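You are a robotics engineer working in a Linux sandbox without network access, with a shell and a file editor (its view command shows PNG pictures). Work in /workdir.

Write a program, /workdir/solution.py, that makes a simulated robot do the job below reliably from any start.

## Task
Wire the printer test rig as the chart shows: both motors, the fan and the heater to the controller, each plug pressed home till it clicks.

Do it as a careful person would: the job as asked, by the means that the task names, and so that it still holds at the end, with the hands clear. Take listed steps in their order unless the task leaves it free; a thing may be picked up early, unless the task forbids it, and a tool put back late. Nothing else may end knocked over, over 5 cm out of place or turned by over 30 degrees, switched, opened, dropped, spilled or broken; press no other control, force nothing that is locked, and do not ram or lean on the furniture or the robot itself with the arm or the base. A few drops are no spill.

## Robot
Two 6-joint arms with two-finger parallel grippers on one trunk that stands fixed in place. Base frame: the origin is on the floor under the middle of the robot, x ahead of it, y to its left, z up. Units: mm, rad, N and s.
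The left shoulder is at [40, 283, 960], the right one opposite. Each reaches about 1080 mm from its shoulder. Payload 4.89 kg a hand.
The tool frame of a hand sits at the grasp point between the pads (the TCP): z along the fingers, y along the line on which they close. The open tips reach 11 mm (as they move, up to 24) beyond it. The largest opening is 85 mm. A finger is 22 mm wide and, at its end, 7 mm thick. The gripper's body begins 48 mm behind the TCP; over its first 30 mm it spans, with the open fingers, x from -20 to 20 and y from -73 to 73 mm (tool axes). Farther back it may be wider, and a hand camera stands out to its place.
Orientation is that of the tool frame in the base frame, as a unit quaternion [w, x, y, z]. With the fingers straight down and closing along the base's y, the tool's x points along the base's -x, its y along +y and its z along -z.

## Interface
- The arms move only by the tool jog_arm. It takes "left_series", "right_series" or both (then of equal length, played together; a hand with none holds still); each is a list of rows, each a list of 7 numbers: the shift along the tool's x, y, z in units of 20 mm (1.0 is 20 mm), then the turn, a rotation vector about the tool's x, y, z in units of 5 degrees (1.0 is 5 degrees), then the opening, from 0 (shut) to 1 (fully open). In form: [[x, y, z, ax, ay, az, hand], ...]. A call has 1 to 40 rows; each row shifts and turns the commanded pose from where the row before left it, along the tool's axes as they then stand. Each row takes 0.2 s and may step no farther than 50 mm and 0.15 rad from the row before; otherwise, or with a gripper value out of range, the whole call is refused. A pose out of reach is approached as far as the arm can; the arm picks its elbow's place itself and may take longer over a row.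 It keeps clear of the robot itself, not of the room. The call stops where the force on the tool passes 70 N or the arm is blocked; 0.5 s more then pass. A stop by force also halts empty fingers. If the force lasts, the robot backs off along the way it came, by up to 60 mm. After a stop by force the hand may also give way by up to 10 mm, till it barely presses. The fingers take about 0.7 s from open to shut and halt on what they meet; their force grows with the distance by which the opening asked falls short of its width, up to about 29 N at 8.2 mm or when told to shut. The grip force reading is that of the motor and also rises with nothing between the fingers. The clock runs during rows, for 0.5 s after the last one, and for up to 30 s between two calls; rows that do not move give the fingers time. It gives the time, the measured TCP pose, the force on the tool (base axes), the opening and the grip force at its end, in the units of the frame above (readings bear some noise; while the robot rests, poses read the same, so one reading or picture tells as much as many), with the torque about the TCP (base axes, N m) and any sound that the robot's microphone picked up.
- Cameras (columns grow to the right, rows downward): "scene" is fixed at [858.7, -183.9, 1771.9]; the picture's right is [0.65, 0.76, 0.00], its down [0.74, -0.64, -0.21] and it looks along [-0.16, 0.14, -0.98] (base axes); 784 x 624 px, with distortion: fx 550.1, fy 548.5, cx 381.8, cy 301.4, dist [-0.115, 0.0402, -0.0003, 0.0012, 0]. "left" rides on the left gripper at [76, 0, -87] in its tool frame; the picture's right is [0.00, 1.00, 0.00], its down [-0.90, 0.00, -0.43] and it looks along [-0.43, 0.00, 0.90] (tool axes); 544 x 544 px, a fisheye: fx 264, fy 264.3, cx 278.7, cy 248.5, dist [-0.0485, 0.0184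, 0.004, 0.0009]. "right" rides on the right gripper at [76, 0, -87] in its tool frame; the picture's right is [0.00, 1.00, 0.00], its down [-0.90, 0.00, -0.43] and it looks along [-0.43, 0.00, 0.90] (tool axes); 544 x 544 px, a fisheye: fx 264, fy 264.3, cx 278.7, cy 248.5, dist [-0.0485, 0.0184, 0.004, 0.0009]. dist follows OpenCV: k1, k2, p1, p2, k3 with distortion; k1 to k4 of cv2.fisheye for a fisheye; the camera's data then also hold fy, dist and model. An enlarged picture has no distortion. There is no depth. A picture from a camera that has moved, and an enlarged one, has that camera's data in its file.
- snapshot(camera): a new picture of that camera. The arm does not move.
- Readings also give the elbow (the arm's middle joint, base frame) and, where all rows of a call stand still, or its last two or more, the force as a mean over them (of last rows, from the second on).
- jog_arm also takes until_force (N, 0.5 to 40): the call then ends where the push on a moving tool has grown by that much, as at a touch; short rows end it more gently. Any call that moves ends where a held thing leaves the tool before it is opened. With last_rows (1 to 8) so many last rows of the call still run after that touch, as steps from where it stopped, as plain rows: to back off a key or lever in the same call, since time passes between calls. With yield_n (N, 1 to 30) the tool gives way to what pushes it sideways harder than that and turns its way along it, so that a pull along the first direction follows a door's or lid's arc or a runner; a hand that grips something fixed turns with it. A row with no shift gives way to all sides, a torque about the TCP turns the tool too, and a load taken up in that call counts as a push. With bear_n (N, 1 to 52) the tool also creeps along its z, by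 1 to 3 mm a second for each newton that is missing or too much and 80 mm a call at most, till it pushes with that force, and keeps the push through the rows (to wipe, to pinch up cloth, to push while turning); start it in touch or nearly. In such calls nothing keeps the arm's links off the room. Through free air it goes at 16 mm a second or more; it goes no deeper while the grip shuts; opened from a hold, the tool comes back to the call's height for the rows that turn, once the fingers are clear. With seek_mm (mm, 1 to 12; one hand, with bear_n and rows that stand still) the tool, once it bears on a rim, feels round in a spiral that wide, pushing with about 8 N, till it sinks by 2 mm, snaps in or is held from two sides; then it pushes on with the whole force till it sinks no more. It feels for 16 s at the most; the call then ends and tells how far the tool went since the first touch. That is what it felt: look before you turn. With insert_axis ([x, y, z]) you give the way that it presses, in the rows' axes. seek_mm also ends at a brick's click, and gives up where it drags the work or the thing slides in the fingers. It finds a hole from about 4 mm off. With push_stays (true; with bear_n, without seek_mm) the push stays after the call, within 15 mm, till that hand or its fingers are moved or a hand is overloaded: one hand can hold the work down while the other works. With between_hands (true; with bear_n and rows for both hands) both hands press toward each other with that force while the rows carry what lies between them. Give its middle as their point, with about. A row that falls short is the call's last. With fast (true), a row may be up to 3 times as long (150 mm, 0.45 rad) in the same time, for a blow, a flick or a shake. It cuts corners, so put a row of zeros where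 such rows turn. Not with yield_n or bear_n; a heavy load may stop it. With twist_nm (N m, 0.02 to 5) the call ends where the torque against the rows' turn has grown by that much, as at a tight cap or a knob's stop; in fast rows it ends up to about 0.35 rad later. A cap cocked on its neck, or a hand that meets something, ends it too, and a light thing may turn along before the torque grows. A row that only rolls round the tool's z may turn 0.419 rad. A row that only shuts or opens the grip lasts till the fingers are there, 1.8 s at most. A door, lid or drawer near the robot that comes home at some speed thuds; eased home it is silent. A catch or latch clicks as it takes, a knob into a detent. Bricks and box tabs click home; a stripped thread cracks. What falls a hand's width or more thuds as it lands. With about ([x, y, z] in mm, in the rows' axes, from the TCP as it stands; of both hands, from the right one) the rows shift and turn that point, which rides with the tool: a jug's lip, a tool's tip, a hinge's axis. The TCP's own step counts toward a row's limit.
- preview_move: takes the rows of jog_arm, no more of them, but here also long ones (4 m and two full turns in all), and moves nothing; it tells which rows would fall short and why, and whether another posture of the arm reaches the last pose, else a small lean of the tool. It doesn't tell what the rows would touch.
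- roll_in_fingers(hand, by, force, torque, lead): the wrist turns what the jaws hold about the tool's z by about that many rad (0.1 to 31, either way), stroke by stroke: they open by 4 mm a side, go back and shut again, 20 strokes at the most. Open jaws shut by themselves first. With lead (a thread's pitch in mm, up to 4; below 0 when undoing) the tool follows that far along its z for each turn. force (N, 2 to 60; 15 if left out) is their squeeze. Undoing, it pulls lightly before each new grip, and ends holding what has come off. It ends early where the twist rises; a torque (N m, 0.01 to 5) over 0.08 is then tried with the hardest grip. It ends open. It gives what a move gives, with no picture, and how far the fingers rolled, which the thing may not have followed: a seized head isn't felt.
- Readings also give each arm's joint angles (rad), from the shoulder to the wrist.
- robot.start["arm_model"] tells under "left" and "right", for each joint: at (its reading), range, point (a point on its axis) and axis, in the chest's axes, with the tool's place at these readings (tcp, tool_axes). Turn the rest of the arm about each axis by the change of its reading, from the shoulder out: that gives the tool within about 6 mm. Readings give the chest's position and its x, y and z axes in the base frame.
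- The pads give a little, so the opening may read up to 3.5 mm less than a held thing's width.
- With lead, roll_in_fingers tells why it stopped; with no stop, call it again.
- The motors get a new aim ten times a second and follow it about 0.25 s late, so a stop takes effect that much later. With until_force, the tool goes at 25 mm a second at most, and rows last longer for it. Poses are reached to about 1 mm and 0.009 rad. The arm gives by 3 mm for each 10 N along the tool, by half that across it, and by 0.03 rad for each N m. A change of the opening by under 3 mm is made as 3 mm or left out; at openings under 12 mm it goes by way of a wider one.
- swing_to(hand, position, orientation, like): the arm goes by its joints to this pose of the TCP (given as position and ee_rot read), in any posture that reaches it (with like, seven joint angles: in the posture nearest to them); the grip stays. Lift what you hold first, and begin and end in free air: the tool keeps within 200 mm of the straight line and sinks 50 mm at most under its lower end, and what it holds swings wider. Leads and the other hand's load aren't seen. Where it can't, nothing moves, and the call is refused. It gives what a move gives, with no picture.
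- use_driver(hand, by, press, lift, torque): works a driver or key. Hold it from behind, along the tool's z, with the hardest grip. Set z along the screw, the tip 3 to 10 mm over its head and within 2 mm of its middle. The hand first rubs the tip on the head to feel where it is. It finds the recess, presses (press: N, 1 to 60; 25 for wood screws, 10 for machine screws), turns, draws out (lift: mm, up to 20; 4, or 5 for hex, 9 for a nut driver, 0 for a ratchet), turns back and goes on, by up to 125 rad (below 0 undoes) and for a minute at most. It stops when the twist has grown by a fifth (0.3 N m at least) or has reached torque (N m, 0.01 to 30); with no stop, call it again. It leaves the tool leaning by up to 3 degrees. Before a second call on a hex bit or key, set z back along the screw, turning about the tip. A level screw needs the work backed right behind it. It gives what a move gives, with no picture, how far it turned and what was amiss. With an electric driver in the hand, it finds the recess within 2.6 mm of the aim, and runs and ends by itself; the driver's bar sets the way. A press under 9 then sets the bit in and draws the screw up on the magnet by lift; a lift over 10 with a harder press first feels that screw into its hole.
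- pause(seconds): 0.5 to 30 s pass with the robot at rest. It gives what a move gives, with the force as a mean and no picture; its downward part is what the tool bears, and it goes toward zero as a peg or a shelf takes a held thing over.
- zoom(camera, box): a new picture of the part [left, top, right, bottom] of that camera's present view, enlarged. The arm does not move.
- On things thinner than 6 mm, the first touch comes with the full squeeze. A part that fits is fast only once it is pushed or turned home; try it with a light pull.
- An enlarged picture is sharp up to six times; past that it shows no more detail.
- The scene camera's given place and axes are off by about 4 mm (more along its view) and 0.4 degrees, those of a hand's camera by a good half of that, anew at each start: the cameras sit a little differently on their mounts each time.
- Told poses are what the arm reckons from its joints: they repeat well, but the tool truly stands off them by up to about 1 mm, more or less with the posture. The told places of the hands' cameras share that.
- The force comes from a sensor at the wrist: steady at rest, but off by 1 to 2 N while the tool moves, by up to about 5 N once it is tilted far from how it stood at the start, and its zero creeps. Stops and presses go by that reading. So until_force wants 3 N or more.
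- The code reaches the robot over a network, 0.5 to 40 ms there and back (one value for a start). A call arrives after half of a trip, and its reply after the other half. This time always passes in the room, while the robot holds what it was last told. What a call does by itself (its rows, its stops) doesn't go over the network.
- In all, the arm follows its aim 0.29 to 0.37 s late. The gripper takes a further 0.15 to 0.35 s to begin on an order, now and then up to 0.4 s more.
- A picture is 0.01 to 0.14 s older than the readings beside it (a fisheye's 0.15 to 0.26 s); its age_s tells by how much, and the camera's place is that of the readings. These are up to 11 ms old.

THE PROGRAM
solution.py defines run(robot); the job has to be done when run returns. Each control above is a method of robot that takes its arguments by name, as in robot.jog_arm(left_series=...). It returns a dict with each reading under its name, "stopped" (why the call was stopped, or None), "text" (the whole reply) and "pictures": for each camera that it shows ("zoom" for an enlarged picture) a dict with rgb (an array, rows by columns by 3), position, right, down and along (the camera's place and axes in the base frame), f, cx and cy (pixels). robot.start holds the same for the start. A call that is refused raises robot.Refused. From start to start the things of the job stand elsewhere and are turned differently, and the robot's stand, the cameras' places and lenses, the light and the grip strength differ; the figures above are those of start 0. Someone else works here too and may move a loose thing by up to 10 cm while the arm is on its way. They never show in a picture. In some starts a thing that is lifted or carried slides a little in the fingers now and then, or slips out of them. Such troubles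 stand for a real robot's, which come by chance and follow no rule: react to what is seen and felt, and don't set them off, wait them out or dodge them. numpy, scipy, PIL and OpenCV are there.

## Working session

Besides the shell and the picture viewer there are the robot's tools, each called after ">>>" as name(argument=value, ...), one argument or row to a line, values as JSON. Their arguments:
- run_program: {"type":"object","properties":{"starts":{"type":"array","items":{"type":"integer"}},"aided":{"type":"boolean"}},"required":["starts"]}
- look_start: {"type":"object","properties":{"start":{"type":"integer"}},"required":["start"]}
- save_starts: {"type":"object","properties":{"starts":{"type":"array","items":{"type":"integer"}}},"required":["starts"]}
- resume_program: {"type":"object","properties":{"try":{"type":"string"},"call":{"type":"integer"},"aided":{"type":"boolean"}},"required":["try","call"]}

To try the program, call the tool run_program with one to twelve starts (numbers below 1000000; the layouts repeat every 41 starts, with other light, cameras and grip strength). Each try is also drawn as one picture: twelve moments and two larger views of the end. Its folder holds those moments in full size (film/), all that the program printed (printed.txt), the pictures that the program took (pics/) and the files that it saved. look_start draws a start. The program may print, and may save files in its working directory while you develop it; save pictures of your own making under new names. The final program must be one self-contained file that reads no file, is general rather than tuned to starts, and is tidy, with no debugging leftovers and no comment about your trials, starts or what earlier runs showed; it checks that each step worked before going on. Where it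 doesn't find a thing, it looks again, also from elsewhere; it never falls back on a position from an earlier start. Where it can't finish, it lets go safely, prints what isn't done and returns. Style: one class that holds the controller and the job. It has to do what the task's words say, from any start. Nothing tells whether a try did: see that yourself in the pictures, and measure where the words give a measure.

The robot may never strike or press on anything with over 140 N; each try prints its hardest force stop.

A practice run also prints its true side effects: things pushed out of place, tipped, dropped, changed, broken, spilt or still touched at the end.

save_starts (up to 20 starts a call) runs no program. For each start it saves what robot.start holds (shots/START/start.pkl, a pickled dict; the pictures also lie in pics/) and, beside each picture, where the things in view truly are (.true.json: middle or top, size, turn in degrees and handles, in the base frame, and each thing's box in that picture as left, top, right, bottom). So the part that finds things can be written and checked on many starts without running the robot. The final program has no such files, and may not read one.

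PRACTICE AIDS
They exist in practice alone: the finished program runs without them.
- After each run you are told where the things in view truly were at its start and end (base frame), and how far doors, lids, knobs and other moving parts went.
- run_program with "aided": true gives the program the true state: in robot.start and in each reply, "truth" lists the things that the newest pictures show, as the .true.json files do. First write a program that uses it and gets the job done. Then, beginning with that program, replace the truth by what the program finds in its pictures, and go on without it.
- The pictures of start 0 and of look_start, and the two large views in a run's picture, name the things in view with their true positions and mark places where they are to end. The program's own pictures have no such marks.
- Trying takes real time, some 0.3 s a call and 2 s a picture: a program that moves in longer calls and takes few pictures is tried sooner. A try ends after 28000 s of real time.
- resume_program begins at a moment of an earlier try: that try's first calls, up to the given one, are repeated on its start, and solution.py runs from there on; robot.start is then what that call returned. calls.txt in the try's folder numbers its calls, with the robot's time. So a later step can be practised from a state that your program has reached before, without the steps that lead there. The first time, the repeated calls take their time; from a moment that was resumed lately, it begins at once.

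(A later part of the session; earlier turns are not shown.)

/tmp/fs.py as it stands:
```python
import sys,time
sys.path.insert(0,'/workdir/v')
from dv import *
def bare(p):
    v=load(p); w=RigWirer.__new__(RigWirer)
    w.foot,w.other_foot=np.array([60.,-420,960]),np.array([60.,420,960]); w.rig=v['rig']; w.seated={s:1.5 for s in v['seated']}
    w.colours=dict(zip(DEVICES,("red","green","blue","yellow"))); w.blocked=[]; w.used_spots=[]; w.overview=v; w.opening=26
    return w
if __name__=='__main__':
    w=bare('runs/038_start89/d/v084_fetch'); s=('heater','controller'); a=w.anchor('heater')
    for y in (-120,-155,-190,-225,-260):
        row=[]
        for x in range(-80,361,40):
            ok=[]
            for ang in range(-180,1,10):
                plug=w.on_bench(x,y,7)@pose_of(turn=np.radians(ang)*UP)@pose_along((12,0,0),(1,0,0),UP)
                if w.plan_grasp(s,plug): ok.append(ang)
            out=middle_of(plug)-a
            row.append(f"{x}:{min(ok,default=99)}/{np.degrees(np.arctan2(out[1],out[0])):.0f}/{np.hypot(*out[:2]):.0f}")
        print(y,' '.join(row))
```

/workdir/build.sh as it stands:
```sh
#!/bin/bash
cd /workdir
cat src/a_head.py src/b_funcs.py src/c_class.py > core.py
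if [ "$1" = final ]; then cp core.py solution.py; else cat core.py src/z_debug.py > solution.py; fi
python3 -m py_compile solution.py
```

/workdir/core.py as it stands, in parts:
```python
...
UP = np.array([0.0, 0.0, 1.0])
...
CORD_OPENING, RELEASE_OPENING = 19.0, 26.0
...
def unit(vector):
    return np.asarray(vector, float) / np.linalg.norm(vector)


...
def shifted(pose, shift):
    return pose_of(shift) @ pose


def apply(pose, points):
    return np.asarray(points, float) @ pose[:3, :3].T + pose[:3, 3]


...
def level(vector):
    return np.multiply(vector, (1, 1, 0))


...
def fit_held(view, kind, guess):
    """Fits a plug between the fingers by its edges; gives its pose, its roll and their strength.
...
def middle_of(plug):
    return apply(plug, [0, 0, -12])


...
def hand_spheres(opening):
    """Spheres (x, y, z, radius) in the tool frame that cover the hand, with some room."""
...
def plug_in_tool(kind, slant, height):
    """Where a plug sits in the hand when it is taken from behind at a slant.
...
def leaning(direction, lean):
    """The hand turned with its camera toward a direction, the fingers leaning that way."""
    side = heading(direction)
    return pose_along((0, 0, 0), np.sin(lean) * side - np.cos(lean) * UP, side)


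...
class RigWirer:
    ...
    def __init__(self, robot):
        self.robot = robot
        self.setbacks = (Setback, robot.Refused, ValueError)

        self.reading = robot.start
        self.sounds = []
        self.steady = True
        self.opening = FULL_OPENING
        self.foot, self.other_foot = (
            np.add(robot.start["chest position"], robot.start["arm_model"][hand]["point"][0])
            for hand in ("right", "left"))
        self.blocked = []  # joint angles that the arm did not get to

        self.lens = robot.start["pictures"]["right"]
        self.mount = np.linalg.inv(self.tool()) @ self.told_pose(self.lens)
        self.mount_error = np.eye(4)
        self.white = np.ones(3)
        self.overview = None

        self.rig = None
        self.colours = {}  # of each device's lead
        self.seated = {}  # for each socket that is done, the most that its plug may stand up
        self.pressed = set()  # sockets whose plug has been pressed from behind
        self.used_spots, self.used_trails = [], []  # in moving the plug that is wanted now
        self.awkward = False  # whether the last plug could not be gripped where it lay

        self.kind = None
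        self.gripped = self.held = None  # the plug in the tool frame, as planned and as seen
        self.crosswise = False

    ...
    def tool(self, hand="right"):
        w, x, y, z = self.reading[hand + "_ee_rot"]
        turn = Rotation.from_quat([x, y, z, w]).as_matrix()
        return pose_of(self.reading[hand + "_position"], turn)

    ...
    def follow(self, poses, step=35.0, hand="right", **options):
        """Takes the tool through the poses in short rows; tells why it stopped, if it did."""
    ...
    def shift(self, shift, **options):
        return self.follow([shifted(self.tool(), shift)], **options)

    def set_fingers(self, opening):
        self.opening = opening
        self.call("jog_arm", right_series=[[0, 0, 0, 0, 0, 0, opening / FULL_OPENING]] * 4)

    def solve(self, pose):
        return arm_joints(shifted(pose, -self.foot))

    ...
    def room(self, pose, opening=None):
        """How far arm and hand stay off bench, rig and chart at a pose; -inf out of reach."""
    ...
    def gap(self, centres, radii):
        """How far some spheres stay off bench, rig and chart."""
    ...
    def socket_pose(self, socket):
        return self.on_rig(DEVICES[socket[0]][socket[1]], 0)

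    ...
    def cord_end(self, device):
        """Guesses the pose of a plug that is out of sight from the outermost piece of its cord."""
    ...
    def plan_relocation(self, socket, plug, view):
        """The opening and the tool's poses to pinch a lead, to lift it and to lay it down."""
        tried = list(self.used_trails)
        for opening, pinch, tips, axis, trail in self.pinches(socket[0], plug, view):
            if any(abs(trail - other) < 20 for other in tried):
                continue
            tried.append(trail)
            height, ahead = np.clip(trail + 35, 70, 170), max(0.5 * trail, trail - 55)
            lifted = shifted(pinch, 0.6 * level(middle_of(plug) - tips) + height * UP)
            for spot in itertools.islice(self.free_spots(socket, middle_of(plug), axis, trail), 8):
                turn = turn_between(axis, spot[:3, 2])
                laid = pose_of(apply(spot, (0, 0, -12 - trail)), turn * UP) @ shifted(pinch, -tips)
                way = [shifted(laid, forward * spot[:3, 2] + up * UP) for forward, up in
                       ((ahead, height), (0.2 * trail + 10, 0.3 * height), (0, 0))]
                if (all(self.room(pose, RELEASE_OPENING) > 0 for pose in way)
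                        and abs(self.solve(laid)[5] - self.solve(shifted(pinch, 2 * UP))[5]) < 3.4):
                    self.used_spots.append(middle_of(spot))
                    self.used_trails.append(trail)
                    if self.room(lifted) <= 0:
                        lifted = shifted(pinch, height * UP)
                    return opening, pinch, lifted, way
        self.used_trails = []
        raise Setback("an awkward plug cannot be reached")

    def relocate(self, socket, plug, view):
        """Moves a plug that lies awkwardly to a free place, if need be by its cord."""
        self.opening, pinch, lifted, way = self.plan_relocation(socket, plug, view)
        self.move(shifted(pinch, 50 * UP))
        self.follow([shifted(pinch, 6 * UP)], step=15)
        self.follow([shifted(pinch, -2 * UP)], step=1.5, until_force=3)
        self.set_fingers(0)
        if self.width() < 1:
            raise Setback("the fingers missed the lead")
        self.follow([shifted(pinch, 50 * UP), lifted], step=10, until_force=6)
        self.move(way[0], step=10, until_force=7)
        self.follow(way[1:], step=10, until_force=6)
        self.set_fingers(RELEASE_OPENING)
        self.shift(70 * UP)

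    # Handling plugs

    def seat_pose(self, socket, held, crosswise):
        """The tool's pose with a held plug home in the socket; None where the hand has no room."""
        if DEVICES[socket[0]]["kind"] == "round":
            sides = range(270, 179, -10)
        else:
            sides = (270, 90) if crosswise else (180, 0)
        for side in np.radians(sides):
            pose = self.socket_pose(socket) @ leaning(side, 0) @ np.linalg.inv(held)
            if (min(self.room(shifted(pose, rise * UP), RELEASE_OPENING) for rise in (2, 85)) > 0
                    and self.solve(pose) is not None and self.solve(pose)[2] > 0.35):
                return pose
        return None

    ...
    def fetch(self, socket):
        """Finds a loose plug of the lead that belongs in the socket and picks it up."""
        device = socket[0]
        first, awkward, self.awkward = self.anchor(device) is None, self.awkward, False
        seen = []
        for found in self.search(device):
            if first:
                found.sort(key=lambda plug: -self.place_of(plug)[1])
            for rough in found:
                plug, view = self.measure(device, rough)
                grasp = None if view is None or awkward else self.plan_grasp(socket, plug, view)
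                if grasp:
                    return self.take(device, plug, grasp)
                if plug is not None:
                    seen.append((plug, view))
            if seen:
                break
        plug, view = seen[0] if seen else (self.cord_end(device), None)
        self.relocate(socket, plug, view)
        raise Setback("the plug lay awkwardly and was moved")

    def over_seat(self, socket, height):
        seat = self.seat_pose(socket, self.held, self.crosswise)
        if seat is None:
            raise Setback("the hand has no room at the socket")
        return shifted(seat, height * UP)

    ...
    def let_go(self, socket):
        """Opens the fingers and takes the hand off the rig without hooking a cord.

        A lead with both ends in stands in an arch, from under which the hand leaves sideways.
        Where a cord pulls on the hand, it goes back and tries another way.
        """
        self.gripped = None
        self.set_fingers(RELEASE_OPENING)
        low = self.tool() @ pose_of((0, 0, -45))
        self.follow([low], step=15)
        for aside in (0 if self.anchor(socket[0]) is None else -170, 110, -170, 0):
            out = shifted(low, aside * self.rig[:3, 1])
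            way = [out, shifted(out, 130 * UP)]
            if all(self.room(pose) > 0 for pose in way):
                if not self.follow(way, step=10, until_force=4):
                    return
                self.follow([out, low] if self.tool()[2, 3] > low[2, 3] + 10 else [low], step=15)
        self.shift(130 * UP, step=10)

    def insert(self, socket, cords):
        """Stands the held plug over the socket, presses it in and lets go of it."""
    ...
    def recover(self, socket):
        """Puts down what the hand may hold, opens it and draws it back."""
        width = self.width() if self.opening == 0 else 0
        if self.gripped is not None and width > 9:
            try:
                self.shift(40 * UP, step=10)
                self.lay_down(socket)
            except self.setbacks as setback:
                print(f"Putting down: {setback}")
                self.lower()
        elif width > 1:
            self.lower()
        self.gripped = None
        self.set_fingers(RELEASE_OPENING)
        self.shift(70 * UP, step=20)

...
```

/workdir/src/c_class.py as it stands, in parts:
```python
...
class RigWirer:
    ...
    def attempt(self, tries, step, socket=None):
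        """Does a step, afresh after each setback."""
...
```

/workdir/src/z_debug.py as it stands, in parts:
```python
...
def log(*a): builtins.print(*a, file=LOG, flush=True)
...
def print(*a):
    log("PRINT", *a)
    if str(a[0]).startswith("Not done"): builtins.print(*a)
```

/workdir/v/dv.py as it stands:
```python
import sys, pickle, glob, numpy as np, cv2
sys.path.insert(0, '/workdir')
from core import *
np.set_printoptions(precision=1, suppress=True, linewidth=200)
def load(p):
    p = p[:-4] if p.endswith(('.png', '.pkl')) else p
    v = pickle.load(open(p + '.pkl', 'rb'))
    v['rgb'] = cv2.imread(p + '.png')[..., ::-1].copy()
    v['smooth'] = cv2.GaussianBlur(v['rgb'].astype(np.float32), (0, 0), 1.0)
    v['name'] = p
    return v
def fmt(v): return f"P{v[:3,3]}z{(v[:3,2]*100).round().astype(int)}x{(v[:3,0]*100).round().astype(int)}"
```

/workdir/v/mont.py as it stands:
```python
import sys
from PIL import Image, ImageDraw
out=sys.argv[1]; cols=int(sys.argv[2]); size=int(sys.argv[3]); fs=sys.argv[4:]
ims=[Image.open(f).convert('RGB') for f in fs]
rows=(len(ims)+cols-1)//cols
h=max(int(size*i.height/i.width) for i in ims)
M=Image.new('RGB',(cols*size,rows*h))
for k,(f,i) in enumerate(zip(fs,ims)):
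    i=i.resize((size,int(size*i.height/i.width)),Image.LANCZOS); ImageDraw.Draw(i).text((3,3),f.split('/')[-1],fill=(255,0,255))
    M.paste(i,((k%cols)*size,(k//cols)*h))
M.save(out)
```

```bash
cd /workdir && awk '/#448/{f=1} f' runs/045_start215/log.txt | cut -c1-230 | head -52; echo ......; awk '/#72$/{f=1} f' runs/045_start170/log.txt | grep -v "pic v" | cut -c1-200 | head -125
```

```text
> relocate [heater,device] P[735.9 -38.3 746.8]z[-33 -95   0]x[  0   0 100] {..} #448
> plan_relocation [heater,device] P[735.9 -38.3 746.8]z[-33 -95   0]x[  0   0 100] {..} #448
< finger_room [21.00,21.00]
    449 t746.7 P[756.1  20.7 963.3]z[  0  14 -99]x[  0 -99 -14] F [-0.1 -0.8  0.5] w 26.0 0.1 
    pic v100_plan_relocation
    452 t749.3 P[755.7 -81.5 939.7]z[ -1  57 -82]x[  0 -82 -57] F [ 0.2 -0.4  1.4] w 26.0 0.0 
    pic v101_plan_relocation
    455 t754.4 P[655.2  20.  939.4]z[ 57   0 -82]x[-82   0 -57] F [ 0.3 -2.   0.4] w 26.0 0.0 
    pic v102_plan_relocation
< plan_relocation [19.00,P[684.  110.7 764.7]z[   0    0 -100]x[-55 -84   0],P[717.5  28.1 934.7]z[   0    0 -100]x[-55 -84   0],[P[727.1  19.  941.7]z[   0    0 -100]x[-87 -50   0],P[793.7  57.4 822.7]z[   0    0 -100]x[-87 -50  
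    458 t760.1 P[684.6 111.  814.5]z[   1    0 -100]x[-55 -84  -1] F [-0.6 -0.5  0.4] w 19.2 0.0 
    459 t761.3 P[684.1 110.9 771.3]z[  -1    0 -100]x[-55 -84   0] F [-0.3 -0.3  0.7] w 19.2 0.0 
    460 t763.2 P[684.4 110.6 764.4]z[   1   -1 -100]x[-55 -84   0] F [-0.2 -1.1  1.1] w 19.2 0.0 {'until_force': 3} stopped in row 6 (right hand): the force on the tool changed by as much as was asked; the commanded pose now l
    461 t765.2 P[684.4 110.6 764.5]z[   1   -1 -100]x[-55 -84   0] F [ 0.2 -0.9  0.7] w 2.7 24.8 
    462 t773.9 P[718.3  27.4 934.5]z[   0    0 -100]x[-55 -83   0] F [-0.5 -0.2  0. ] w 2.7 24.8 {'until_force': 6}
    463 t775.3 P[726.7  19.3 941.8]z[   0    1 -100]x[-86 -50   0] F [ 0.  -0.1 -0.8] w 2.7 24.6 {'until_force': 7}
    464 t784.3 P[832.5  78.7 772.4]z[   0    0 -100]x[-87 -50   0] F [-0.6 -0.7  0.8] w 2.7 24.8 {'until_force': 6}
    465 t786.1 P[832.5  78.7 772.3]z[   0    0 -100]x[-87 -50   0] F [-0.4 -0.9  0.5] w 26.0 0.1 
    466 t787.3 P[831.4  77.9 841.5]z[   0    0 -100]x[-87 -50   0] F [ 0.4 -0.6  0.1] w 26.0 0.1 
! fetch Setback('the plug lay awkwardly and was moved')
! connect Setback('the plug lay awkwardly and was moved')
PRINT heater device: the plug lay awkwardly and was moved
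> recover [heater,device] #466
    467 t788.8 P[831.4  77.8 841.4]z[   0    0 -100]x[-87 -50   0] F [ 0.4 -0.4 -0.1] w 26.0 0.0 
    468 t789.6 P[831.4  77.7 850.7]z[   1    0 -100]x[-87 -50  -1] F [-0.3 -0.1  0.4] w 26.0 0.0  right hand out of reach, approached as far as the arm can: row 1 (row 1: joint 3 at its end (1 is at the shoul
> connect [heater,controller] #468
! connect Setback('no clear way for the arm')
PRINT heater controller: no clear way for the arm
> recover [heater,controller] #468
    469 t791.1 P[831.4  77.7 850.4]z[   1    0 -100]x[-87 -50  -1] F [-0.4 -0.7  0.6] w 26.0 0.0 
    470 t792.1 P[830.1  76.2 867.9]z[   1    0 -100]x[-87 -50  -1] F [ 0.4 -0.8  0. ] w 26.0 0.0  right hand out of reach, approached as far as the arm can: row 2 (row 2: joint 3 at its end (1 is at the shoul
> connect [heater,controller] #470
! connect Setback('no clear way for the arm')
PRINT heater controller: no clear way for the arm
> recover [heater,controller] #470
    471 t793.6 P[830.1  76.2 867.9]z[   1    0 -100]x[-87 -50  -1] F [ 0.4 -0.8  0.3] w 26.0 0.0 
    472 t794.6 P[828.   75.6 885.1]z[   2    0 -100]x[-87 -50  -2] F [ 0.2 -0.1  0.4] w 26.0 0.0  right hand out of reach, approached as far as the arm can: row 2 (row 2: joint 3 at its end (1 is at the shoul
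> connect [heater,controller] #472
! connect Setback('no clear way for the arm')
PRINT heater controller: no clear way for the arm
> recover [heater,controller] #472
    473 t796.0 P[827.9  75.5 885.1]z[   2    0 -100]x[-87 -50  -2] F [-0.2 -0.3  0.2] w 26.0 0.1 
    474 t797.0 P[827.   73.9 902.2]z[   3    1 -100]x[-87 -50  -3] F [ 0.5 -0.7  0.6] w 26.0 0.0  right hand out of reach, approached as far as the arm can: row 2 (row 2: joint 3 at its end (1 is at the shoul
> connect [heater,controller] #474
! connect Setback('no clear way for the arm')
PRINT heater controller: no clear way for the arm
> recover [heater,controller] #474
    475 t798.5 P[827.   73.9 902. ]z[   3    1 -100]x[-87 -50  -3] F [ 0.  -0.4  0.6] w 26.0 0.1 
    476 t799.5 P[824.9  73.1 918.7]z[   3    1 -100]x[-87 -50  -3] F [-0.2 -0.6  0. ] w 26.0 0.0  right hand out of reach, approached as far as the arm can: row 2 (row 2: joint 3 at its end (1 is at the shoul
> connect [heater,controller] #476
! connect Setback('no clear way for the arm')
PRINT heater controller: no clear way for the arm
......
> connect [Y motor,controller] #72
    73 t111.9 P[660.3 100.9 935.9]z[  0  14 -99]x[  0 -99 -14] F [-0.7 -0.3 -0.5] w 26.0 0.1 
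> cords_on [Y motor,controller] #73
< cords_on 0 0
> fetch [Y motor,controller] #75
    76 t116.0 P[478.8 -25.3 998.7]z[   0    0 -100]x[   0 -100    0] F [-0.3  0.7  0. ] w 26.0 0.0 
> measure Y motor P[389.  -12.9 747.5]z[-94 -34   0]x[  0   0 100] #78
    79 t120.2 P[423.5   0.1 882.4]z[ 13   5 -99]x[-93 -34 -14] F [ 0.5 -0.1  0.2] w 26.0 0.2 
< fit_plug [P[387.7 -11.2 748.2]z[-95 -31   0]x[  0   0 100],0.92]
< measure [P[387.7 -11.2 748.2]z[-95 -31   0]x[  0   0 100],{..}]
< finger_room [45.00,45.00]
< plan_grasp [P[416.8  -3.6 766. ]z[-75 -18 -64]x[-59 -28  76],P[ 5.6  0.  34.4]z[64  0 77]x[ 77   0 -64],23.00]
> take Y motor P[387.7 -11.2 748.2]z[-95 -31   0]x[  0   0 100] [P[416.8  -3.6 766. ]z[-75 -18 -64]x[-59 -28  76],P[ 5.6  0.  34.4]z[64  0 77]x[ 77   0 -64],23.00] #81
    82 t124.1 P[417.1  -3.4 796.2]z[-74 -18 -64]x[-59 -28  76] F [-3.1  0.  -0.2] w 22.7 0.1 
      truth in tool green plug [-24.8  -3.6  46. ] 74.0 90 [399.0, -8.0, 747.0]
< fit_plug [P[388.4 -11.3 748.2]z[-95 -31   0]x[  0   0 100],0.99]
    85 t126.8 P[416.8  -4.1 771.7]z[-75 -17 -64]x[-58 -28  76] F [-3.4  0.  -0.1] w 22.7 0.1 {'until_force': 6}
    86 t128.0 P[417.3  -3.4 766.1]z[-75 -18 -64]x[-59 -27  76] F [-3.1 -0.4 -0.1] w 22.7 0.1 {'until_force': 4}
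    87 t129.9 P[417.4  -3.5 766.5]z[-75 -18 -64]x[-58 -27  76] F [-3.3 -0.8 -0.2] w 16.0 26.3 
    88 t131.5 P[417.6  -3.6 836.7]z[-75 -18 -64]x[-58 -27  76] F [-3.4  0.  -1.1] w 16.0 25.4 
> check_hold #88
      truth in tool green plug [-2.  -0.2 26.5] 111.0 90 [399.0, -8.0, 818.0]
< fit_held [P[388.3 -11.8 818.4]z[-95 -33   0]x[  4  -9 100],0.00,0.62]
> insert [Y motor,controller] #90
> way_in [Y motor,controller] #90
< way_in [[0. 0. 0.]]
    91 t138.0 P[640.2  -9.3 881.5]z[ 65   1 -76]x[-76   1 -65] F [-0.1 -0.2  0.7] w 16.0 26.4 
    92 t139.8 P[641.3  82.4 879.1]z[ 65   1 -76]x[-76   0 -65] F [ 0.5 -1.1  0.3] w 16.0 25.0 
    93 t141.3 P[640.9  82.2 832.3]z[ 65   1 -76]x[-76   1 -65] F [ 0.5 -0.2  0.5] w 16.0 26.0 
> check_hold #93
      truth in tool green plug [-2.  -0.4 27.1] 0.0 0 [660.0, 82.0, 813.0]
< fit_held [P[659.   82.6 802.4]z[  -1    1 -100]x[-100    0    1],0.00,0.60]
> cords_on [Y motor,controller] #95
< cords_on 0 0
> way_in [Y motor,controller] #96
< way_in [[0. 0. 0.]]
! insert Setback('the hand has no room at the socket')
! connect Setback('the hand has no room at the socket')
PRINT Y motor controller: the hand has no room at the socket
> recover [Y motor,controller] #96
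    97 t145.6 P[640.6  82.  872.6]z[ 65   1 -76]x[-76   0 -65] F [ 0.2 -0.6  0.3] w 16.0 25.7 
> lay_down [Y motor,controller] #97
    98 t151.3 P[702.9 -64.4 825.7]z[ 66 -39 -64]x[ 56 -32  77] F [0.1 0.7 1. ] w 16.0 25.7 
    99 t154.3 P[703.5 -63.5 766.1]z[ 66 -38 -64]x[ 56 -32  76] F [-0.6  0.6  2.4] w 16.0 25.6 {'until_force': 4}
    100 t156.2 P[703.4 -63.5 766.1]z[ 67 -39 -64]x[ 55 -32  77] F [0.  0.5 1.5] w 26.0 0.0 
    101 t157.6 P[703.9 -63.6 836.4]z[ 67 -38 -64]x[ 55 -32  77] F [ 0.4 -0.2  0.5] w 26.0 0.1 
> connect [Y motor,controller] #101
    102 t161.1 P[659.5 100.5 935.4]z[  0  14 -99]x[  0 -99 -14] F [-0.4 -0.5 -0.2] w 26.0 0.0 
> cords_on [Y motor,controller] #102
< cords_on 0 0
> fetch [Y motor,controller] #104
    105 t164.3 P[478.7 -25.2 998.8]z[   1    1 -100]x[   0 -100   -1] F [-0.2  0.6  0.1] w 26.0 0.1 
> measure Y motor P[701.3 -63.1 747.5]z[ 77 -64   0]x[  0   0 100] #107
    108 t167.9 P[673.1 -38.8 882.6]z[-11   9 -99]x[ 76 -63 -14] F [-0.6  0.   0.1] w 26.0 0.0 
< fit_plug [P[701.  -62.2 748.2]z[ 79 -62   0]x[  0   0 100],0.94]
< measure [P[701.  -62.2 748.2]z[ 79 -62   0]x[  0   0 100],{..}]
< finger_room [24.00,45.00]
< plan_grasp [P[677.  -43.4 765. ]z[ 64 -51 -57]x[ 45 -35  82],P[ 3.7  0.  34.6]z[57  0 82]x[ 82   0 -57],23.00]
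> take Y motor P[701.  -62.2 748.2]z[ 79 -62   0]x[  0   0 100] [P[677.  -43.4 765. ]z[ 64 -51 -57]x[ 45 -35  82],P[ 3.7  0.  34.6]z[57  0 82]x[ 82   0 -57],23.00] #110
    111 t171.6 P[676.6 -42.8 795.6]z[ 64 -51 -57]x[ 45 -35  82] F [-0.4  0.3  1.6] w 23.2 0.0 
      truth in tool green plug [-26.5  -0.3  44.8] 52.0 90 [694.0, -56.0, 748.0]
< fit_plug [P[701.2 -61.9 748.2]z[ 79 -61   0]x[  0   0 100],0.90]
    114 t174.3 P[677.5 -43.8 770.6]z[ 65 -51 -57]x[ 45 -35  82] F [-0.1  0.   1.5] w 23.2 0.1 {'until_force': 6}
    115 t175.6 P[677.  -43.3 765.8]z[ 64 -51 -58]x[ 45 -36  82] F [-0.1 -0.1  2. ] w 23.2 0.0 {'until_force': 4}
    116 t177.6 P[677.  -43.3 765.4]z[ 65 -50 -58]x[ 46 -35  82] F [0.2 0.4 1.8] w 15.1 25.5 
    117 t179.3 P[676.7 -42.6 835.1]z[ 64 -50 -58]x[ 45 -35  82] F [0.1 0.  0.7] w 15.1 25.5 
> check_hold #117
      truth in tool green plug [-7.8 -0.1 18.4] 52.0 90 [685.0, -49.0, 818.0]
< fit_held [P[692.4 -55.1 817.6]z[ 79 -62   0]x[  0   0 100],1.57,0.58]
! check_hold Setback('the plug sits badly in the fingers')
! take Setback('the plug sits badly in the fingers')
! fetch Setback('the plug sits badly in the fingers')
! connect Setback('the plug sits badly in the fingers')
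PRINT Y motor controller: the plug sits badly in the fingers
> recover [Y motor,controller] #119
    120 t183.2 P[676.8 -42.7 875.2]z[ 64 -50 -58]x[ 46 -36  82] F [ 0.2 -0.4  0.6] w 15.1 25.6 
> lay_down [Y motor,controller] #120
    121 t185.2 P[670.9 -92.4 824.1]z[ 41 -71 -57]x[ 29 -49  82] F [-0.5  0.9  1.7] w 15.1 25.5 
    122 t188.2 P[669.3 -91.5 765.3]z[ 42 -71 -57]x[ 29 -50  82] F [-1.   0.3  2.9] w 15.1 25.6 {'until_force': 4}
    123 t190.1 P[669.4 -91.5 765.5]z[ 41 -70 -58]x[ 29 -50  82] F [-1.   0.5  1.9] w 26.0 0.1 
    124 t191.5 P[669.1 -91.4 835.1]z[ 41 -70 -58]x[ 29 -50  81] F [-0.8  0.6  1. ] w 26.0 0.0 
> connect [Y motor,controller] #124
    125 t194.0 P[660.5 101.3 934.7]z[  1  13 -99]x[  0 -99 -13] F [ 0.1 -0.1 -0.4] w 26.0 0.1 
> cords_on [Y motor,controller] #125
< cords_on 0 0
> fetch [Y motor,controller] #127
    128 t197.2 P[478.7 -23.3 999.2]z[   0    0 -100]x[   0 -100    0] F [-0.2  0.6  0. ] w 26.0 0.1 
> measure Y motor P[665.9 -90.8 747.5]z[ 57 -82   0]x[  0   0 100] #130
    131 t200.4 P[645.2 -61.6 883.6]z[ -8  11 -99]x[ 57 -81 -14] F [-0.8 -0.2  0.3] w 26.0 0.0 
< fit_plug [P[666.3 -90.5 748.2]z[ 61 -79   0]x[  0   0 100],0.95]
< measure [P[666.3 -90.5 748.2]z[ 61 -79   0]x[  0   0 100],{..}]
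< finger_room [16.00,45.00]
< plan_grasp [P[647.5 -66.1 767.2]z[ 53 -69 -50]x[ 31 -40  87],P[-1.1  0.  36.2]z[50  0 87]x[ 87   0 -50],23.00]
> take Y motor P[666.3 -90.5 748.2]z[ 61 -79   0]x[  0   0 100] [P[647.5 -66.1 767.2]z[ 53 -69 -50]x[ 31 -40  87],P[-1.1  0.  36.2]z[50  0 87]x[ 87   0 -50],23.00] #133
    134 t204.3 P[647.6 -65.6 797. ]z[ 53 -68 -50]x[ 31 -39  86] F [-0.4  0.1  1.9] w 22.7 0.0 
      truth in tool green plug [-31.7  -0.6  42.5] 38.0 90 [661.0, -82.0, 748.0]
< fit_plug [P[666.4 -89.9 748.2]z[ 61 -79   0]x[  0   0 100],0.89]
    137 t207.0 P[648.2 -65.6 774.2]z[ 53 -68 -50]x[ 31 -39  87] F [-1.   0.3  1.6] w 22.7 0.1 {'until_force': 6}
    138 t208.5 P[647.4 -65.2 767. ]z[ 53 -69 -50]x[ 31 -40  87] F [-1.   0.1  2.8] w 22.7 0.2 {'until_force': 4}
    139 t210.3 P[647.5 -65.2 767.2]z[ 52 -69 -50]x[ 31 -40  86] F [-1.   1.1  2. ] w 14.8 25.7 
    140 t211.9 P[647.2 -65.5 837. ]z[ 53 -69 -50]x[ 31 -40  87] F [-0.6  0.5  1.1] w 14.8 25.9 
> check_hold #140
      truth in tool green plug [-5.6 -0.2 21.6] 37.0 107 [657.0, -78.0, 821.0]
< fit_held [P[662.2 -85.4 824.1]z[ 59 -76  29]x[-18  23  96],1.57,0.64]
! check_hold Setback('the plug sits badly in the fingers')
! take Setback('the plug sits badly in the fingers')
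! fetch Setback('the plug sits badly in the fingers')
! connect Setback('the plug sits badly in the fingers')
PRINT Y motor controller: the plug sits badly in the fingers
> recover [Y motor,controller] #142
    143 t215.9 P[646.9 -65.6 876.8]z[ 53 -69 -50]x[ 31 -40  87] F [-0.6  0.3  0.8] w 14.8 25.4 
> lay_down [Y motor,controller] #143
    144 t221.6 P[408.8 -92.2 825.5]z[-43 -75 -50]x[-25 -43  87] F [-2.9  0.9  0.5] w 15.1 26.3 
    145 t224.7 P[408.8 -92.  768.1]z[-43 -75 -50]x[-25 -44  86] F [-2.9  0.9  1.2] w 14.8 25.7 {'until_force': 4}
    146 t226.5 P[408.8 -92.  768.1]z[-43 -75 -50]x[-25 -44  86] F [-2.6  0.9  1.3] w 26.0 0.0 
    147 t228.0 P[409.3 -91.6 837.8]z[-43 -75 -50]x[-25 -44  86] F [-3.2  0.6  0.2] w 26.0 0.0 
> connect [Y motor,controller] #147
    148 t231.1 P[660.1 100.  933.1]z[  0  13 -99]x[  0 -99 -13] F [-0.6 -0.2 -0.6] w 26.0 0.0 
> cords_on [Y motor,controller] #148
< cords_on 0 0
> fetch [Y motor,controller] #150
    151 t234.3 P[478.7 -24.  999.6]z[   0    0 -100]x[   0 -100    0] F [ 0.2  0.  -0.3] w 26.0 0.0 
> measure Y motor P[416.7 -91.7 747.5]z[-64 -77   0]x[  0   0 100] #153
    154 t237.3 P[440.2 -63.5 882. ]z[  9  11 -99]x[-64 -76 -14] F [ 0.1 -0.1 -0.1] w 26.0 0.1 
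< fit_plug [P[415.4 -91.4 748.2]z[-67 -75   0]x[  0   0 100],0.86]
```

```bash
cd /workdir && cat > /tmp/t170.py <<'E'
import sys; sys.path.insert(0,'/tmp')
from fs import *
import glob
for run,a,b in (('045_start170','v024','v025'),('045_start142','v023','v024')):
  for n in (a,b):
    f=glob.glob(f'runs/{run}/d/{n}_*.pkl')[0][:-4]
    w=bare(f); v=load(f)
    L=open(f'runs/{run}/log.txt').read().split('\n')
    i=next(k for k,l in enumerate(L) if n in l); print(L[i+1][:100]);print(L[i+2][:140])
    g=next(l for l in reversed(L[:i]) if l.startswith('< plan_grasp')); print(g)
    import re
    z=re.findall(r'z\[([^]]*)\]',g)[1]; sl=np.degrees(np.arcsin(int(z.split()[0])/100)); sl=5*round(sl/5)
    gr=plug_in_tool('flat',np.radians(sl),1.5)
    pose,roll,st=fit_held(v,'flat',v['tool']@gr); held=np.linalg.inv(v['tool'])@pose
    for side in (180,0):
        p=w.socket_pose(('Y motor','controller'))@leaning(np.radians(side),0)@np.linalg.inv(held)
        print(side,p[:3,3].round(1),[w.room(shifted(p,r*UP),26) for r in (2,85)],w.solve(p))
    hand=hand_spheres(26); p=shifted(w.socket_pose(('Y motor','controller'))@leaning(np.pi,0)@np.linalg.inv(held),2*UP)
    gaps=[w.gap(apply(p,h[None,:3]),h[3]) for h in hand]; k=np.argmin(gaps); print(hand[k],gaps[k],apply(np.linalg.inv(w.rig)@p,hand[k,:3]))
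E
python3 /tmp/t170.py
```

```text
      truth in tool green plug [-2.  -0.2 26.5] 111.0 90 [399.0, -8.0, 818.0]
< fit_held [P[388.3 -11.8 818.4]z[-95 -33   0]x[  4  -9 100],0.00,0.62]
< plan_grasp [P[416.8  -3.6 766. ]z[-75 -18 -64]x[-59 -28  76],P[ 5.6  0.  34.4]z[64  0 77]x[ 77   0 -64],23.00]
180 [640.9  82.  810.8] [np.float64(1.1192860792802257), np.float64(78.93669542611674)] [0.7 0.8 1.6 3.1 2.  0.5]
0 [677.5  81.9 810.8] [-inf, -inf] None
[  81.    0. -101.   23.] 1.1192860792802257 [-165.4   -0.2   57.3]
      truth in tool green plug [-2.  -0.4 27.1] 0.0 0 [660.0, 82.0, 813.0]
< fit_held [P[659.   82.6 802.4]z[  -1    1 -100]x[-100    0    1],0.00,0.60]
< plan_grasp [P[416.8  -3.6 766. ]z[-75 -18 -64]x[-59 -28  76],P[ 5.6  0.  34.4]z[64  0 77]x[ 77   0 -64],23.00]
180 [640.9  81.9 810.4] [np.float64(0.005435896421534636), np.float64(78.48509370997013)] [0.7 0.8 1.6 3.1 2.  0.5]
0 [677.4  82.  810.4] [-inf, -inf] None
[  81.    0. -101.   23.] 0.005435896421534636 [-165.5   -0.1   55.9]
      truth in tool green plug [-1.2 -0.4 25.8] 100.0 89 [327.0, -5.0, 818.0]
< fit_held [P[316.8  -7.8 818. ]z[-95 -31  -1]x[  2 -10  99],0.00,0.64]
< plan_grasp [P[345.1  -0.8 765.9]z[-75 -17 -64]x[-59 -27  76],P[ 5.6  0.  34.4]z[64  0 77]x[ 77   0 -64],23.00]
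180 [593.   82.  810.2] [np.float64(0.7287387336948719), np.float64(78.43778446591854)] [0.7 0.8 1.7 3.1 2.  0.6]
0 [627.7  82.7 810.2] [np.float64(3.6868369524640583), np.float64(77.83578020731014)] [ 0.5  1.2  0.4  1.   1.3 -2.8]
[  81.    0. -101.   23.] 0.7287387336948719 [-164.2   -0.8   57.4]
      truth in tool green plug [-0.9 -0.9 25.2] 0.0 0 [609.0, 81.0, 812.0]
< fit_held [P[610.1  82.  801.6]z[  -1    1 -100]x[-100    0    1],0.00,0.59]
< plan_grasp [P[345.1  -0.8 765.9]z[-75 -17 -64]x[-59 -27  76],P[ 5.6  0.  34.4]z[64  0 77]x[ 77   0 -64],23.00]
180 [592.2  82.2 809.5] [np.float64(-0.4387026827409173), np.float64(77.73437822912385)] [0.7 0.8 1.7 3.1 2.  0.6]
0 [628.5  82.5 809.5] [np.float64(3.4784146843518773), -inf] [ 0.5  1.3  0.4  1.   1.3 -2.8]
[  81.    0. -101.   23.] -0.4387026827409173 [-165.3   -0.4   55.5]
```

```bash
cd /workdir && awk '/#270$/{f=1} f' runs/045_start215/log.txt | grep -E "^(< measure|< finger|> relocate|> take|< plan_rel)|pic v.*fetch" | cut -c1-120 | head -70; python3 v/mont.py /tmp/m.png 3 520 $(ls runs/045_start215/d/v*_fetch.png | sed -n '7,12p')
```

```text
    pic v060_fetch
< measure [P[1025.3  167.   746.8]z[ 99 -16   0]x[  0   0 100],{..}]
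< finger_room [37.00,38.00]
< measure [P[1018.4  123.5  746.8]z[ 99 -16   0]x[  0   0 100],{..}]
< finger_room [38.00,37.00]
> relocate [heater,device] P[1025.3  167.   746.8]z[ 99 -16   0]x[  0   0 100] {..} #282
< finger_room [37.00,38.00]
< plan_relocation [19.00,P[946.1 113.8 764.6]z[ 43  64 -64]x[36 53 77],P[946.1 113.8 899. ]z[ 43  64 -64]x[36 53 77],[P[
    pic v067_fetch
< measure [P[957.7 -46.3 746.9]z[ 84 -54   0]x[  0   0 100],{..}]
< finger_room [16.00,19.00]
< measure [P[940.1 -60.9 746.9]z[ 98 -20   0]x[  0   0 100],{..}]
< finger_room [19.00,15.00]
> relocate [heater,device] P[957.7 -46.3 746.9]z[ 84 -54   0]x[  0   0 100] {..} #314
< finger_room [16.00,19.00]
< plan_relocation [19.00,P[905.9 -55.4 768.3]z[ 32 -11 -94]x[ 89 -30  34],P[932.1 -46.5 878.9]z[ 32 -11 -94]x[ 89 -30  3
    pic v074_fetch
< measure [P[761.5   9.3 753.8]z[-86  41  30]x[ 23 -21  95],{..}]
< finger_room [12.00,12.00]
< measure [P[813.1 -20.1 746.9]z[ 58 -81   0]x[  0   0 100],{..}]
< finger_room [45.00,12.00]
> relocate [heater,device] P[761.5   9.3 753.8]z[-86  41  30]x[ 23 -21  95] {..} #349
< finger_room [12.00,12.00]
< plan_relocation [19.00,P[735.9  18.3 776.2]z[   0    0 -100]x[ 97 -23   0],P[757.5   9.9 855.8]z[   0    0 -100]x[ 97 
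    pic v082_fetch
< measure [P[832.6 -20.5 746.8]z[-72 -70   0]x[  0   0 100],{..}]
< finger_room [14.00,45.00]
< measure [P[836.1 -50.8 746.9]z[ 27 -96   0]x[  0   0 100],{..}]
< finger_room [12.00,12.00]
> relocate [heater,device] P[832.6 -20.5 746.8]z[-72 -70   0]x[  0   0 100] {..} #381
< finger_room [14.00,45.00]
< plan_relocation [19.00,P[793.5  64.4 764.7]z[   0    0 -100]x[ 89 -46   0],P[822.1  18.5 921. ]z[   0    0 -100]x[ 89 
    pic v089_fetch
< measure [P[795.    3.5 746.8]z[ 23 -97   0]x[  0   0 100],{..}]
< finger_room [12.00,22.00]
< measure [P[758.1 -17.8 747.2]z[-63 -78   1]x[12 -8 99],{..}]
< finger_room [45.00,12.00]
> relocate [heater,device] P[795.    3.5 746.8]z[ 23 -97   0]x[  0   0 100] {..} #416
< finger_room [12.00,22.00]
< plan_relocation [19.00,P[689.6  87.  770.8]z[   0    0 -100]x[ 82 -57   0],P[751.2  43.9 940.8]z[   0    0 -100]x[ 82 
    pic v097_fetch
< measure [P[735.9 -38.3 746.8]z[-33 -95   0]x[  0   0 100],{..}]
< finger_room [21.00,21.00]
< measure [P[761.9 -39.8 746.9]z[-70 -72   0]x[  0   0 100],{..}]
< finger_room [26.00,21.00]
> relocate [heater,device] P[735.9 -38.3 746.8]z[-33 -95   0]x[  0   0 100] {..} #448
< finger_room [21.00,21.00]
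< plan_relocation [19.00,P[684.  110.7 764.7]z[   0    0 -100]x[-55 -84   0],P[717.5  28.1 934.7]z[   0    0 -100]x[-55 
    pic v110_fetch
< measure [P[702.2 -16.  746.9]z[-100   -9    0]x[  0   0 100],{..}]
< finger_room [45.00,45.00]
> take heater P[702.2 -16.  746.9]z[-100   -9    0]x[  0   0 100] [P[728.1 -13.7 768.6]z[-50  -4 -87]x[-86  -7  50],P[11
    pic v120_fetch
< measure [P[858.   92.8 746.8]z[-91 -41   0]x[  0   0 100],{..}]
< finger_room [45.00,45.00]
< measure [None,None]
> relocate [heater,controller] P[858.   92.8 746.8]z[-91 -41   0]x[  0   0 100] {..} #561
< finger_room [45.00,45.00]
< plan_relocation [19.00,P[895.4 114.9 775.9]z[  5  76 -64]x[ 4 64 77],P[879.   97.8 861.4]z[  5  76 -64]x[ 4 64 77],[P[
    pic v127_fetch
< measure [P[686.8  51.5 746.8]z[-95  30   0]x[  0   0 100],{..}]
< finger_room [45.00,45.00]
> take heater P[686.8  51.5 746.8]z[-95  30   0]x[  0   0 100] [P[713.5  42.  767.7]z[-60  23 -76]x[-74  20  64],P[ 8.3 
```

View /tmp/m.png

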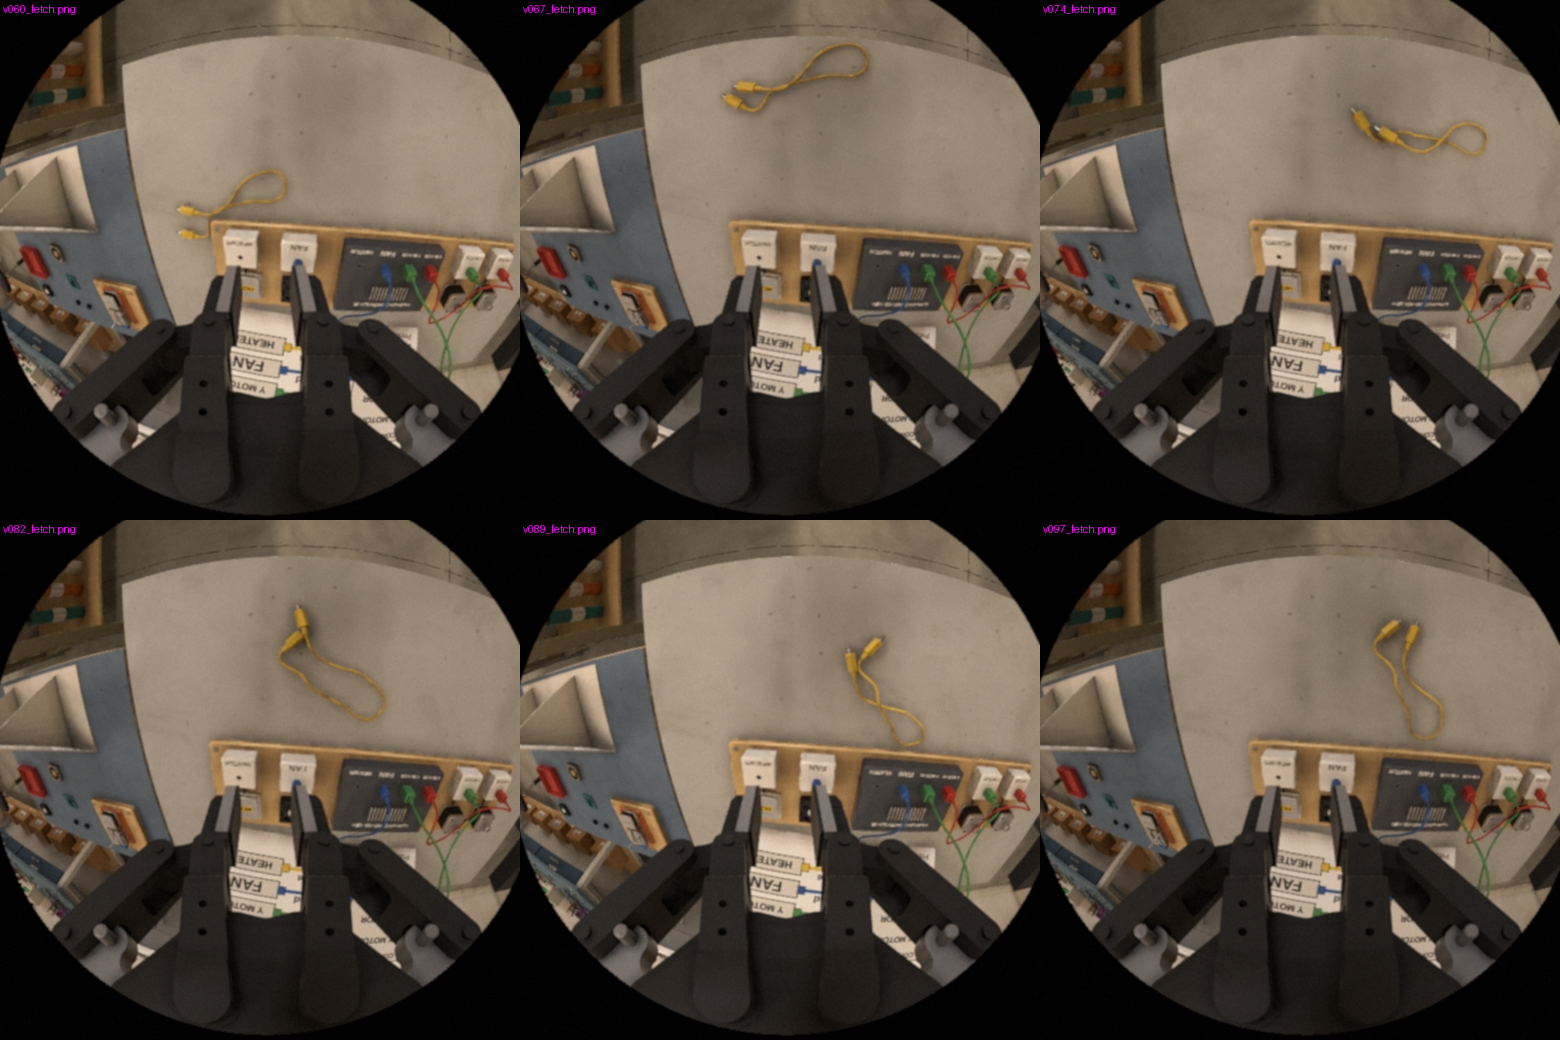

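```bash
cd /workdir && python3 - <<'E'
p='src/c_class.py'; s=open(p).read()
def rep(old,new,n=1):
    global s
    assert s.count(old)==n,(old,s.count(old)); s=s.replace(old,new)
rep('''    def set_fingers(self, opening):''','''    def rise(self, height, step):
        """Lifts the hand, drawing it toward the robot where the arm would be stretched out."""
        inward = unit(level(self.foot - self.tool()[:3, 3]))
        poses = [shifted(self.tool(), height * UP + back * inward) for back in range(0, 81, 20)]
        self.follow([next((pose for pose in poses if self.solve(pose) is not None), poses[0])], step)

    def set_fingers(self, opening):''')
rep('''        self.set_fingers(RELEASE_OPENING)
        self.shift(70 * UP)
''','''        self.set_fingers(RELEASE_OPENING)
        self.rise(70, step=35)
''')
rep('self.shift(70 * UP, step=20)','self.rise(70, step=20)')
rep('self.shift(130 * UP, step=10)','self.rise(130, step=10)')
rep('self.shift(40 * UP, step=10)','self.rise(40, step=10)')
rep('''    def seat_pose(self, socket, held, crosswise):
        """The tool's pose with a held plug home in the socket; None where the hand has no room."""''',
'''    def seat_pose(self, socket, held, crosswise, margin=1.0):
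        """The tool's pose with a held plug home in the socket; None where the hand has no room."""''')
rep('''            if (min(self.room(shifted(pose, rise * UP), RELEASE_OPENING) for rise in (2, 85)) > 0
                    and self.solve(pose) is not None and self.solve(pose)[2] > 0.35):
                return pose
''','''            room = min(self.room(shifted(pose, rise * UP), RELEASE_OPENING) for rise in (2, 85))
            if room > margin and self.solve(pose) is not None and self.solve(pose)[2] > 0.35:
                return pose
''')
rep('seat = self.seat_pose(socket, self.held, self.crosswise)','seat = self.seat_pose(socket, self.held, self.crosswise, margin=-1.0)')
rep('''        self.used_spots, self.used_trails = [], []  # in moving the plug that is wanted now
''','''        self.used_spots, self.used_trails = [], []  # in moving the plug that is wanted now
''')
rep('tried = list(self.used_trails)','tried = self.used_trails[-1:]')
rep('''        plug, view = seen[0] if seen else (self.cord_end(device), None)
''','''        plug, view = seen[0] if seen else (self.cord_end(device), None)
        self.used_spots += [middle_of(other) for other, _ in seen[1:]]
''')
open(p,'w').write(s)
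E
./build.sh; awk 'length>100' core.py; grep -n "used_spots\|used_trails" core.py; sed -n 462,472p runs/045_start215/calls.txt; grep -n "pic v" runs/045_start215/log.txt | sed -n '66,68p;102,104p'; grep -n "#302$\|#300$" runs/045_start215/log.txt
```

```text
        self.follow([next((pose for pose in poses if self.solve(pose) is not None), poses[0])], step)
662:        self.used_spots, self.used_trails = [], []  # in moving the plug that is wanted now
1113:                    + sum(np.linalg.norm(middle - used) < 50 for used in self.used_spots))
1166:        tried = self.used_trails[-1:]
1180:                    self.used_spots.append(middle_of(spot))
1181:                    self.used_trails.append(trail)
1185:        self.used_trails = []
1306:        self.used_spots += [middle_of(other) for other, _ in seen[1:]]
1431:                self.used_spots.append(middle_of(spot))
1485:        self.used_spots, self.used_trails = [], []
462 773.9 s jog_arm
463 775.3 s jog_arm
464 784.3 s jog_arm
465 786.1 s jog_arm
466 787.3 s jog_arm
467 788.8 s jog_arm
468 789.6 s jog_arm
469 791.1 s jog_arm
470 792.1 s jog_arm
471 793.6 s jog_arm
472 794.6 s jog_arm
464:    pic v066_cords_on
468:    pic v067_fetch
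471:    pic v068_measure
675:    pic v102_plan_relocation
730:    pic v103_standing_height
735:    pic v104_standing_height
458:> recover [heater,device] #300
461:> connect [heater,device] #302
```

```bash
cd /workdir && python3 - <<'E'
p='src/c_class.py'; s=open(p).read()
old='''        self.follow([next((pose for pose in poses if self.solve(pose) is not None), poses[0])], step)
'''
new='''        within_reach = (pose for pose in poses if self.solve(pose) is not None)
        self.follow([next(within_reach, poses[0])], step)
'''
assert old in s; open(p,'w').write(s.replace(old,new))
E
python3 v/harness.py runs/045_start215/d/v066_cords_on.pkl 26 <<'E'
w.attempt(8, w.connect, ("heater", "device"))
w.attempt(8, w.connect, ("heater", "controller"))
E
```

```text
(no output)
```

>>> resume_program(
  try="045_start215",
  call=468,
  aided=true,
)

```text
start 215: the program ran to its end; ended at 979 s after 112 calls; force stops 0; side effects: none; picture: runs/046_start215/film.png
truly, at the start (base frame, mm): red lead middle [478.0, -34.0, 743.0]; red plug middle [369.0, -63.0, 747.0], turned 3.0 degrees; red plug middle [366.0, -19.0, 747.0], turned 12.0 degrees; green lead middle [591.0, 97.0, 743.0]; green plug middle [503.0, 33.0, 747.0], turned 28.0 degrees; green plug middle [479.0, 70.0, 747.0], turned 68.0 degrees; blue lead middle [843.0, 2.0, 742.0]; blue plug middle [943.0, -47.0, 746.0], turned 124.0 degrees; blue plug middle [954.0, -4.0, 746.0], turned 171.0 degrees; yellow lead middle [923.0, 110.0, 743.0]; yellow plug middle [1007.0, 126.0, 746.0], turned -13.0 degrees; yellow plug middle [1014.0, 169.0, 746.0], turned -102.0 degrees; wiring chart middle [773.0, 440.0, 873.0], turned -6.0 degrees
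truly, at the end (base frame, mm): red lead middle [554.0, 209.0, 830.0]; red plug middle [620.0, 182.0, 790.0], turned 1.0 degrees; red plug middle [445.0, 182.0, 790.0], turned 0.0 degrees; green lead middle [611.0, 206.0, 881.0]; green plug middle [660.0, 182.0, 790.0], turned -1.0 degrees; green plug middle [530.0, 182.0, 790.0], turned -1.0 degrees; blue lead middle [758.0, 240.0, 817.0]; blue plug middle [700.0, 182.0, 792.0], turned -150.0 degrees; blue plug middle [830.0, 182.0, 792.0], turned -89.0 degrees; yellow lead middle [805.0, 198.0, 843.0]; yellow plug middle [915.0, 181.0, 792.0], turned -81.0 degrees; yellow plug middle [740.0, 181.0, 792.0], turned -35.0 degrees; wiring chart middle [773.0, 440.0, 873.0], turned -6.0 degrees
```

>>> resume_program(
  try="045_start215",
  call=302,
  aided=true,
)

```text
start 215: the program ran to its end; ended at 839 s after 209 calls; force stops 0; side effects: none; picture: runs/047_start215/film.png
truly, at the start (base frame, mm): red lead middle [478.0, -34.0, 743.0]; red plug middle [369.0, -63.0, 747.0], turned 3.0 degrees; red plug middle [366.0, -19.0, 747.0], turned 12.0 degrees; green lead middle [591.0, 97.0, 743.0]; green plug middle [503.0, 33.0, 747.0], turned 28.0 degrees; green plug middle [479.0, 70.0, 747.0], turned 68.0 degrees; blue lead middle [843.0, 2.0, 742.0]; blue plug middle [943.0, -47.0, 746.0], turned 124.0 degrees; blue plug middle [954.0, -4.0, 746.0], turned 171.0 degrees; yellow lead middle [923.0, 110.0, 743.0]; yellow plug middle [1007.0, 126.0, 746.0], turned -13.0 degrees; yellow plug middle [1014.0, 169.0, 746.0], turned -102.0 degrees; wiring chart middle [773.0, 440.0, 873.0], turned -6.0 degrees
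truly, at the end (base frame, mm): red lead middle [554.0, 209.0, 830.0]; red plug middle [620.0, 182.0, 790.0], turned 1.0 degrees; red plug middle [445.0, 182.0, 790.0], turned 0.0 degrees; green lead middle [611.0, 206.0, 881.0]; green plug middle [660.0, 182.0, 790.0], turned -1.0 degrees; green plug middle [530.0, 182.0, 790.0], turned -1.0 degrees; blue lead middle [759.0, 240.0, 819.0]; blue plug middle [700.0, 182.0, 792.0], turned -150.0 degrees; blue plug middle [830.0, 182.0, 792.0], turned -89.0 degrees; yellow lead middle [791.0, 185.0, 850.0]; yellow plug middle [915.0, 181.0, 792.0], turned -80.0 degrees; yellow plug middle [740.0, 182.0, 792.0], turned -31.0 degrees; wiring chart middle [773.0, 440.0, 873.0], turned -6.0 degrees
```

```bash
cd /workdir && python3 v/ins.py runs/046_* runs/047_*; head -12 runs/046_start215/log.txt | cut -c1-200
```

```text
== runs/046_start215
heater,dev #1 !'no clear way for the arm')
heater,dev #3 m take h005:.49 h006:.58 SWEEP@007 * in sh0.61
heater,con #43 m RELOCATE#52 !'the plug lay awkwardly and was moved')
heater,con #72 m take h019:.56 h020:.62 * in sh0.81
== runs/047_start215
heater,dev #1 m m RELOCATE#13 !'the plug lay awkwardly and was moved')
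heater,dev #33 m RELOCATE#45 !'the plug lay awkwardly and was moved')
heater,dev #65 m RELOCATE#77 !'the plug lay awkwardly and was moved')
heater,dev #97 m take h027:.53 h028:.54 * in sh0.84
heater,con #140 m RELOCATE#149 !'the plug lay awkwardly and was moved')
heater,con #169 m take h041:.51 h042:.65 * in sh0.44
> connect [heater,device] #1
! connect Setback('no clear way for the arm')
PRINT heater device: no clear way for the arm
> recover [heater,device] #1
    2 t792.1 P[831.2  77.7 850.5]z[   1    0 -100]x[-87 -50  -1] F [-0.1 -0.9  0.1] w 26.0 0.1 
    3 t793.5 P[814.1  67.  920.3]z[   1    0 -100]x[-87 -50  -1] F [-0.1 -0.9  0.1] w 26.0 0.1 
> connect [heater,device] #3
    4 t795.6 P[875.2 168.6 931.4]z[ 31  32 -90]x[-18 -90 -39] F [ 0.1 -1.2  0.8] w 26.0 0.0 
> cords_on [heater,device] #4
    pic v001_cords_on
< cords_on 0 0
> fetch [heater,device] #6
```

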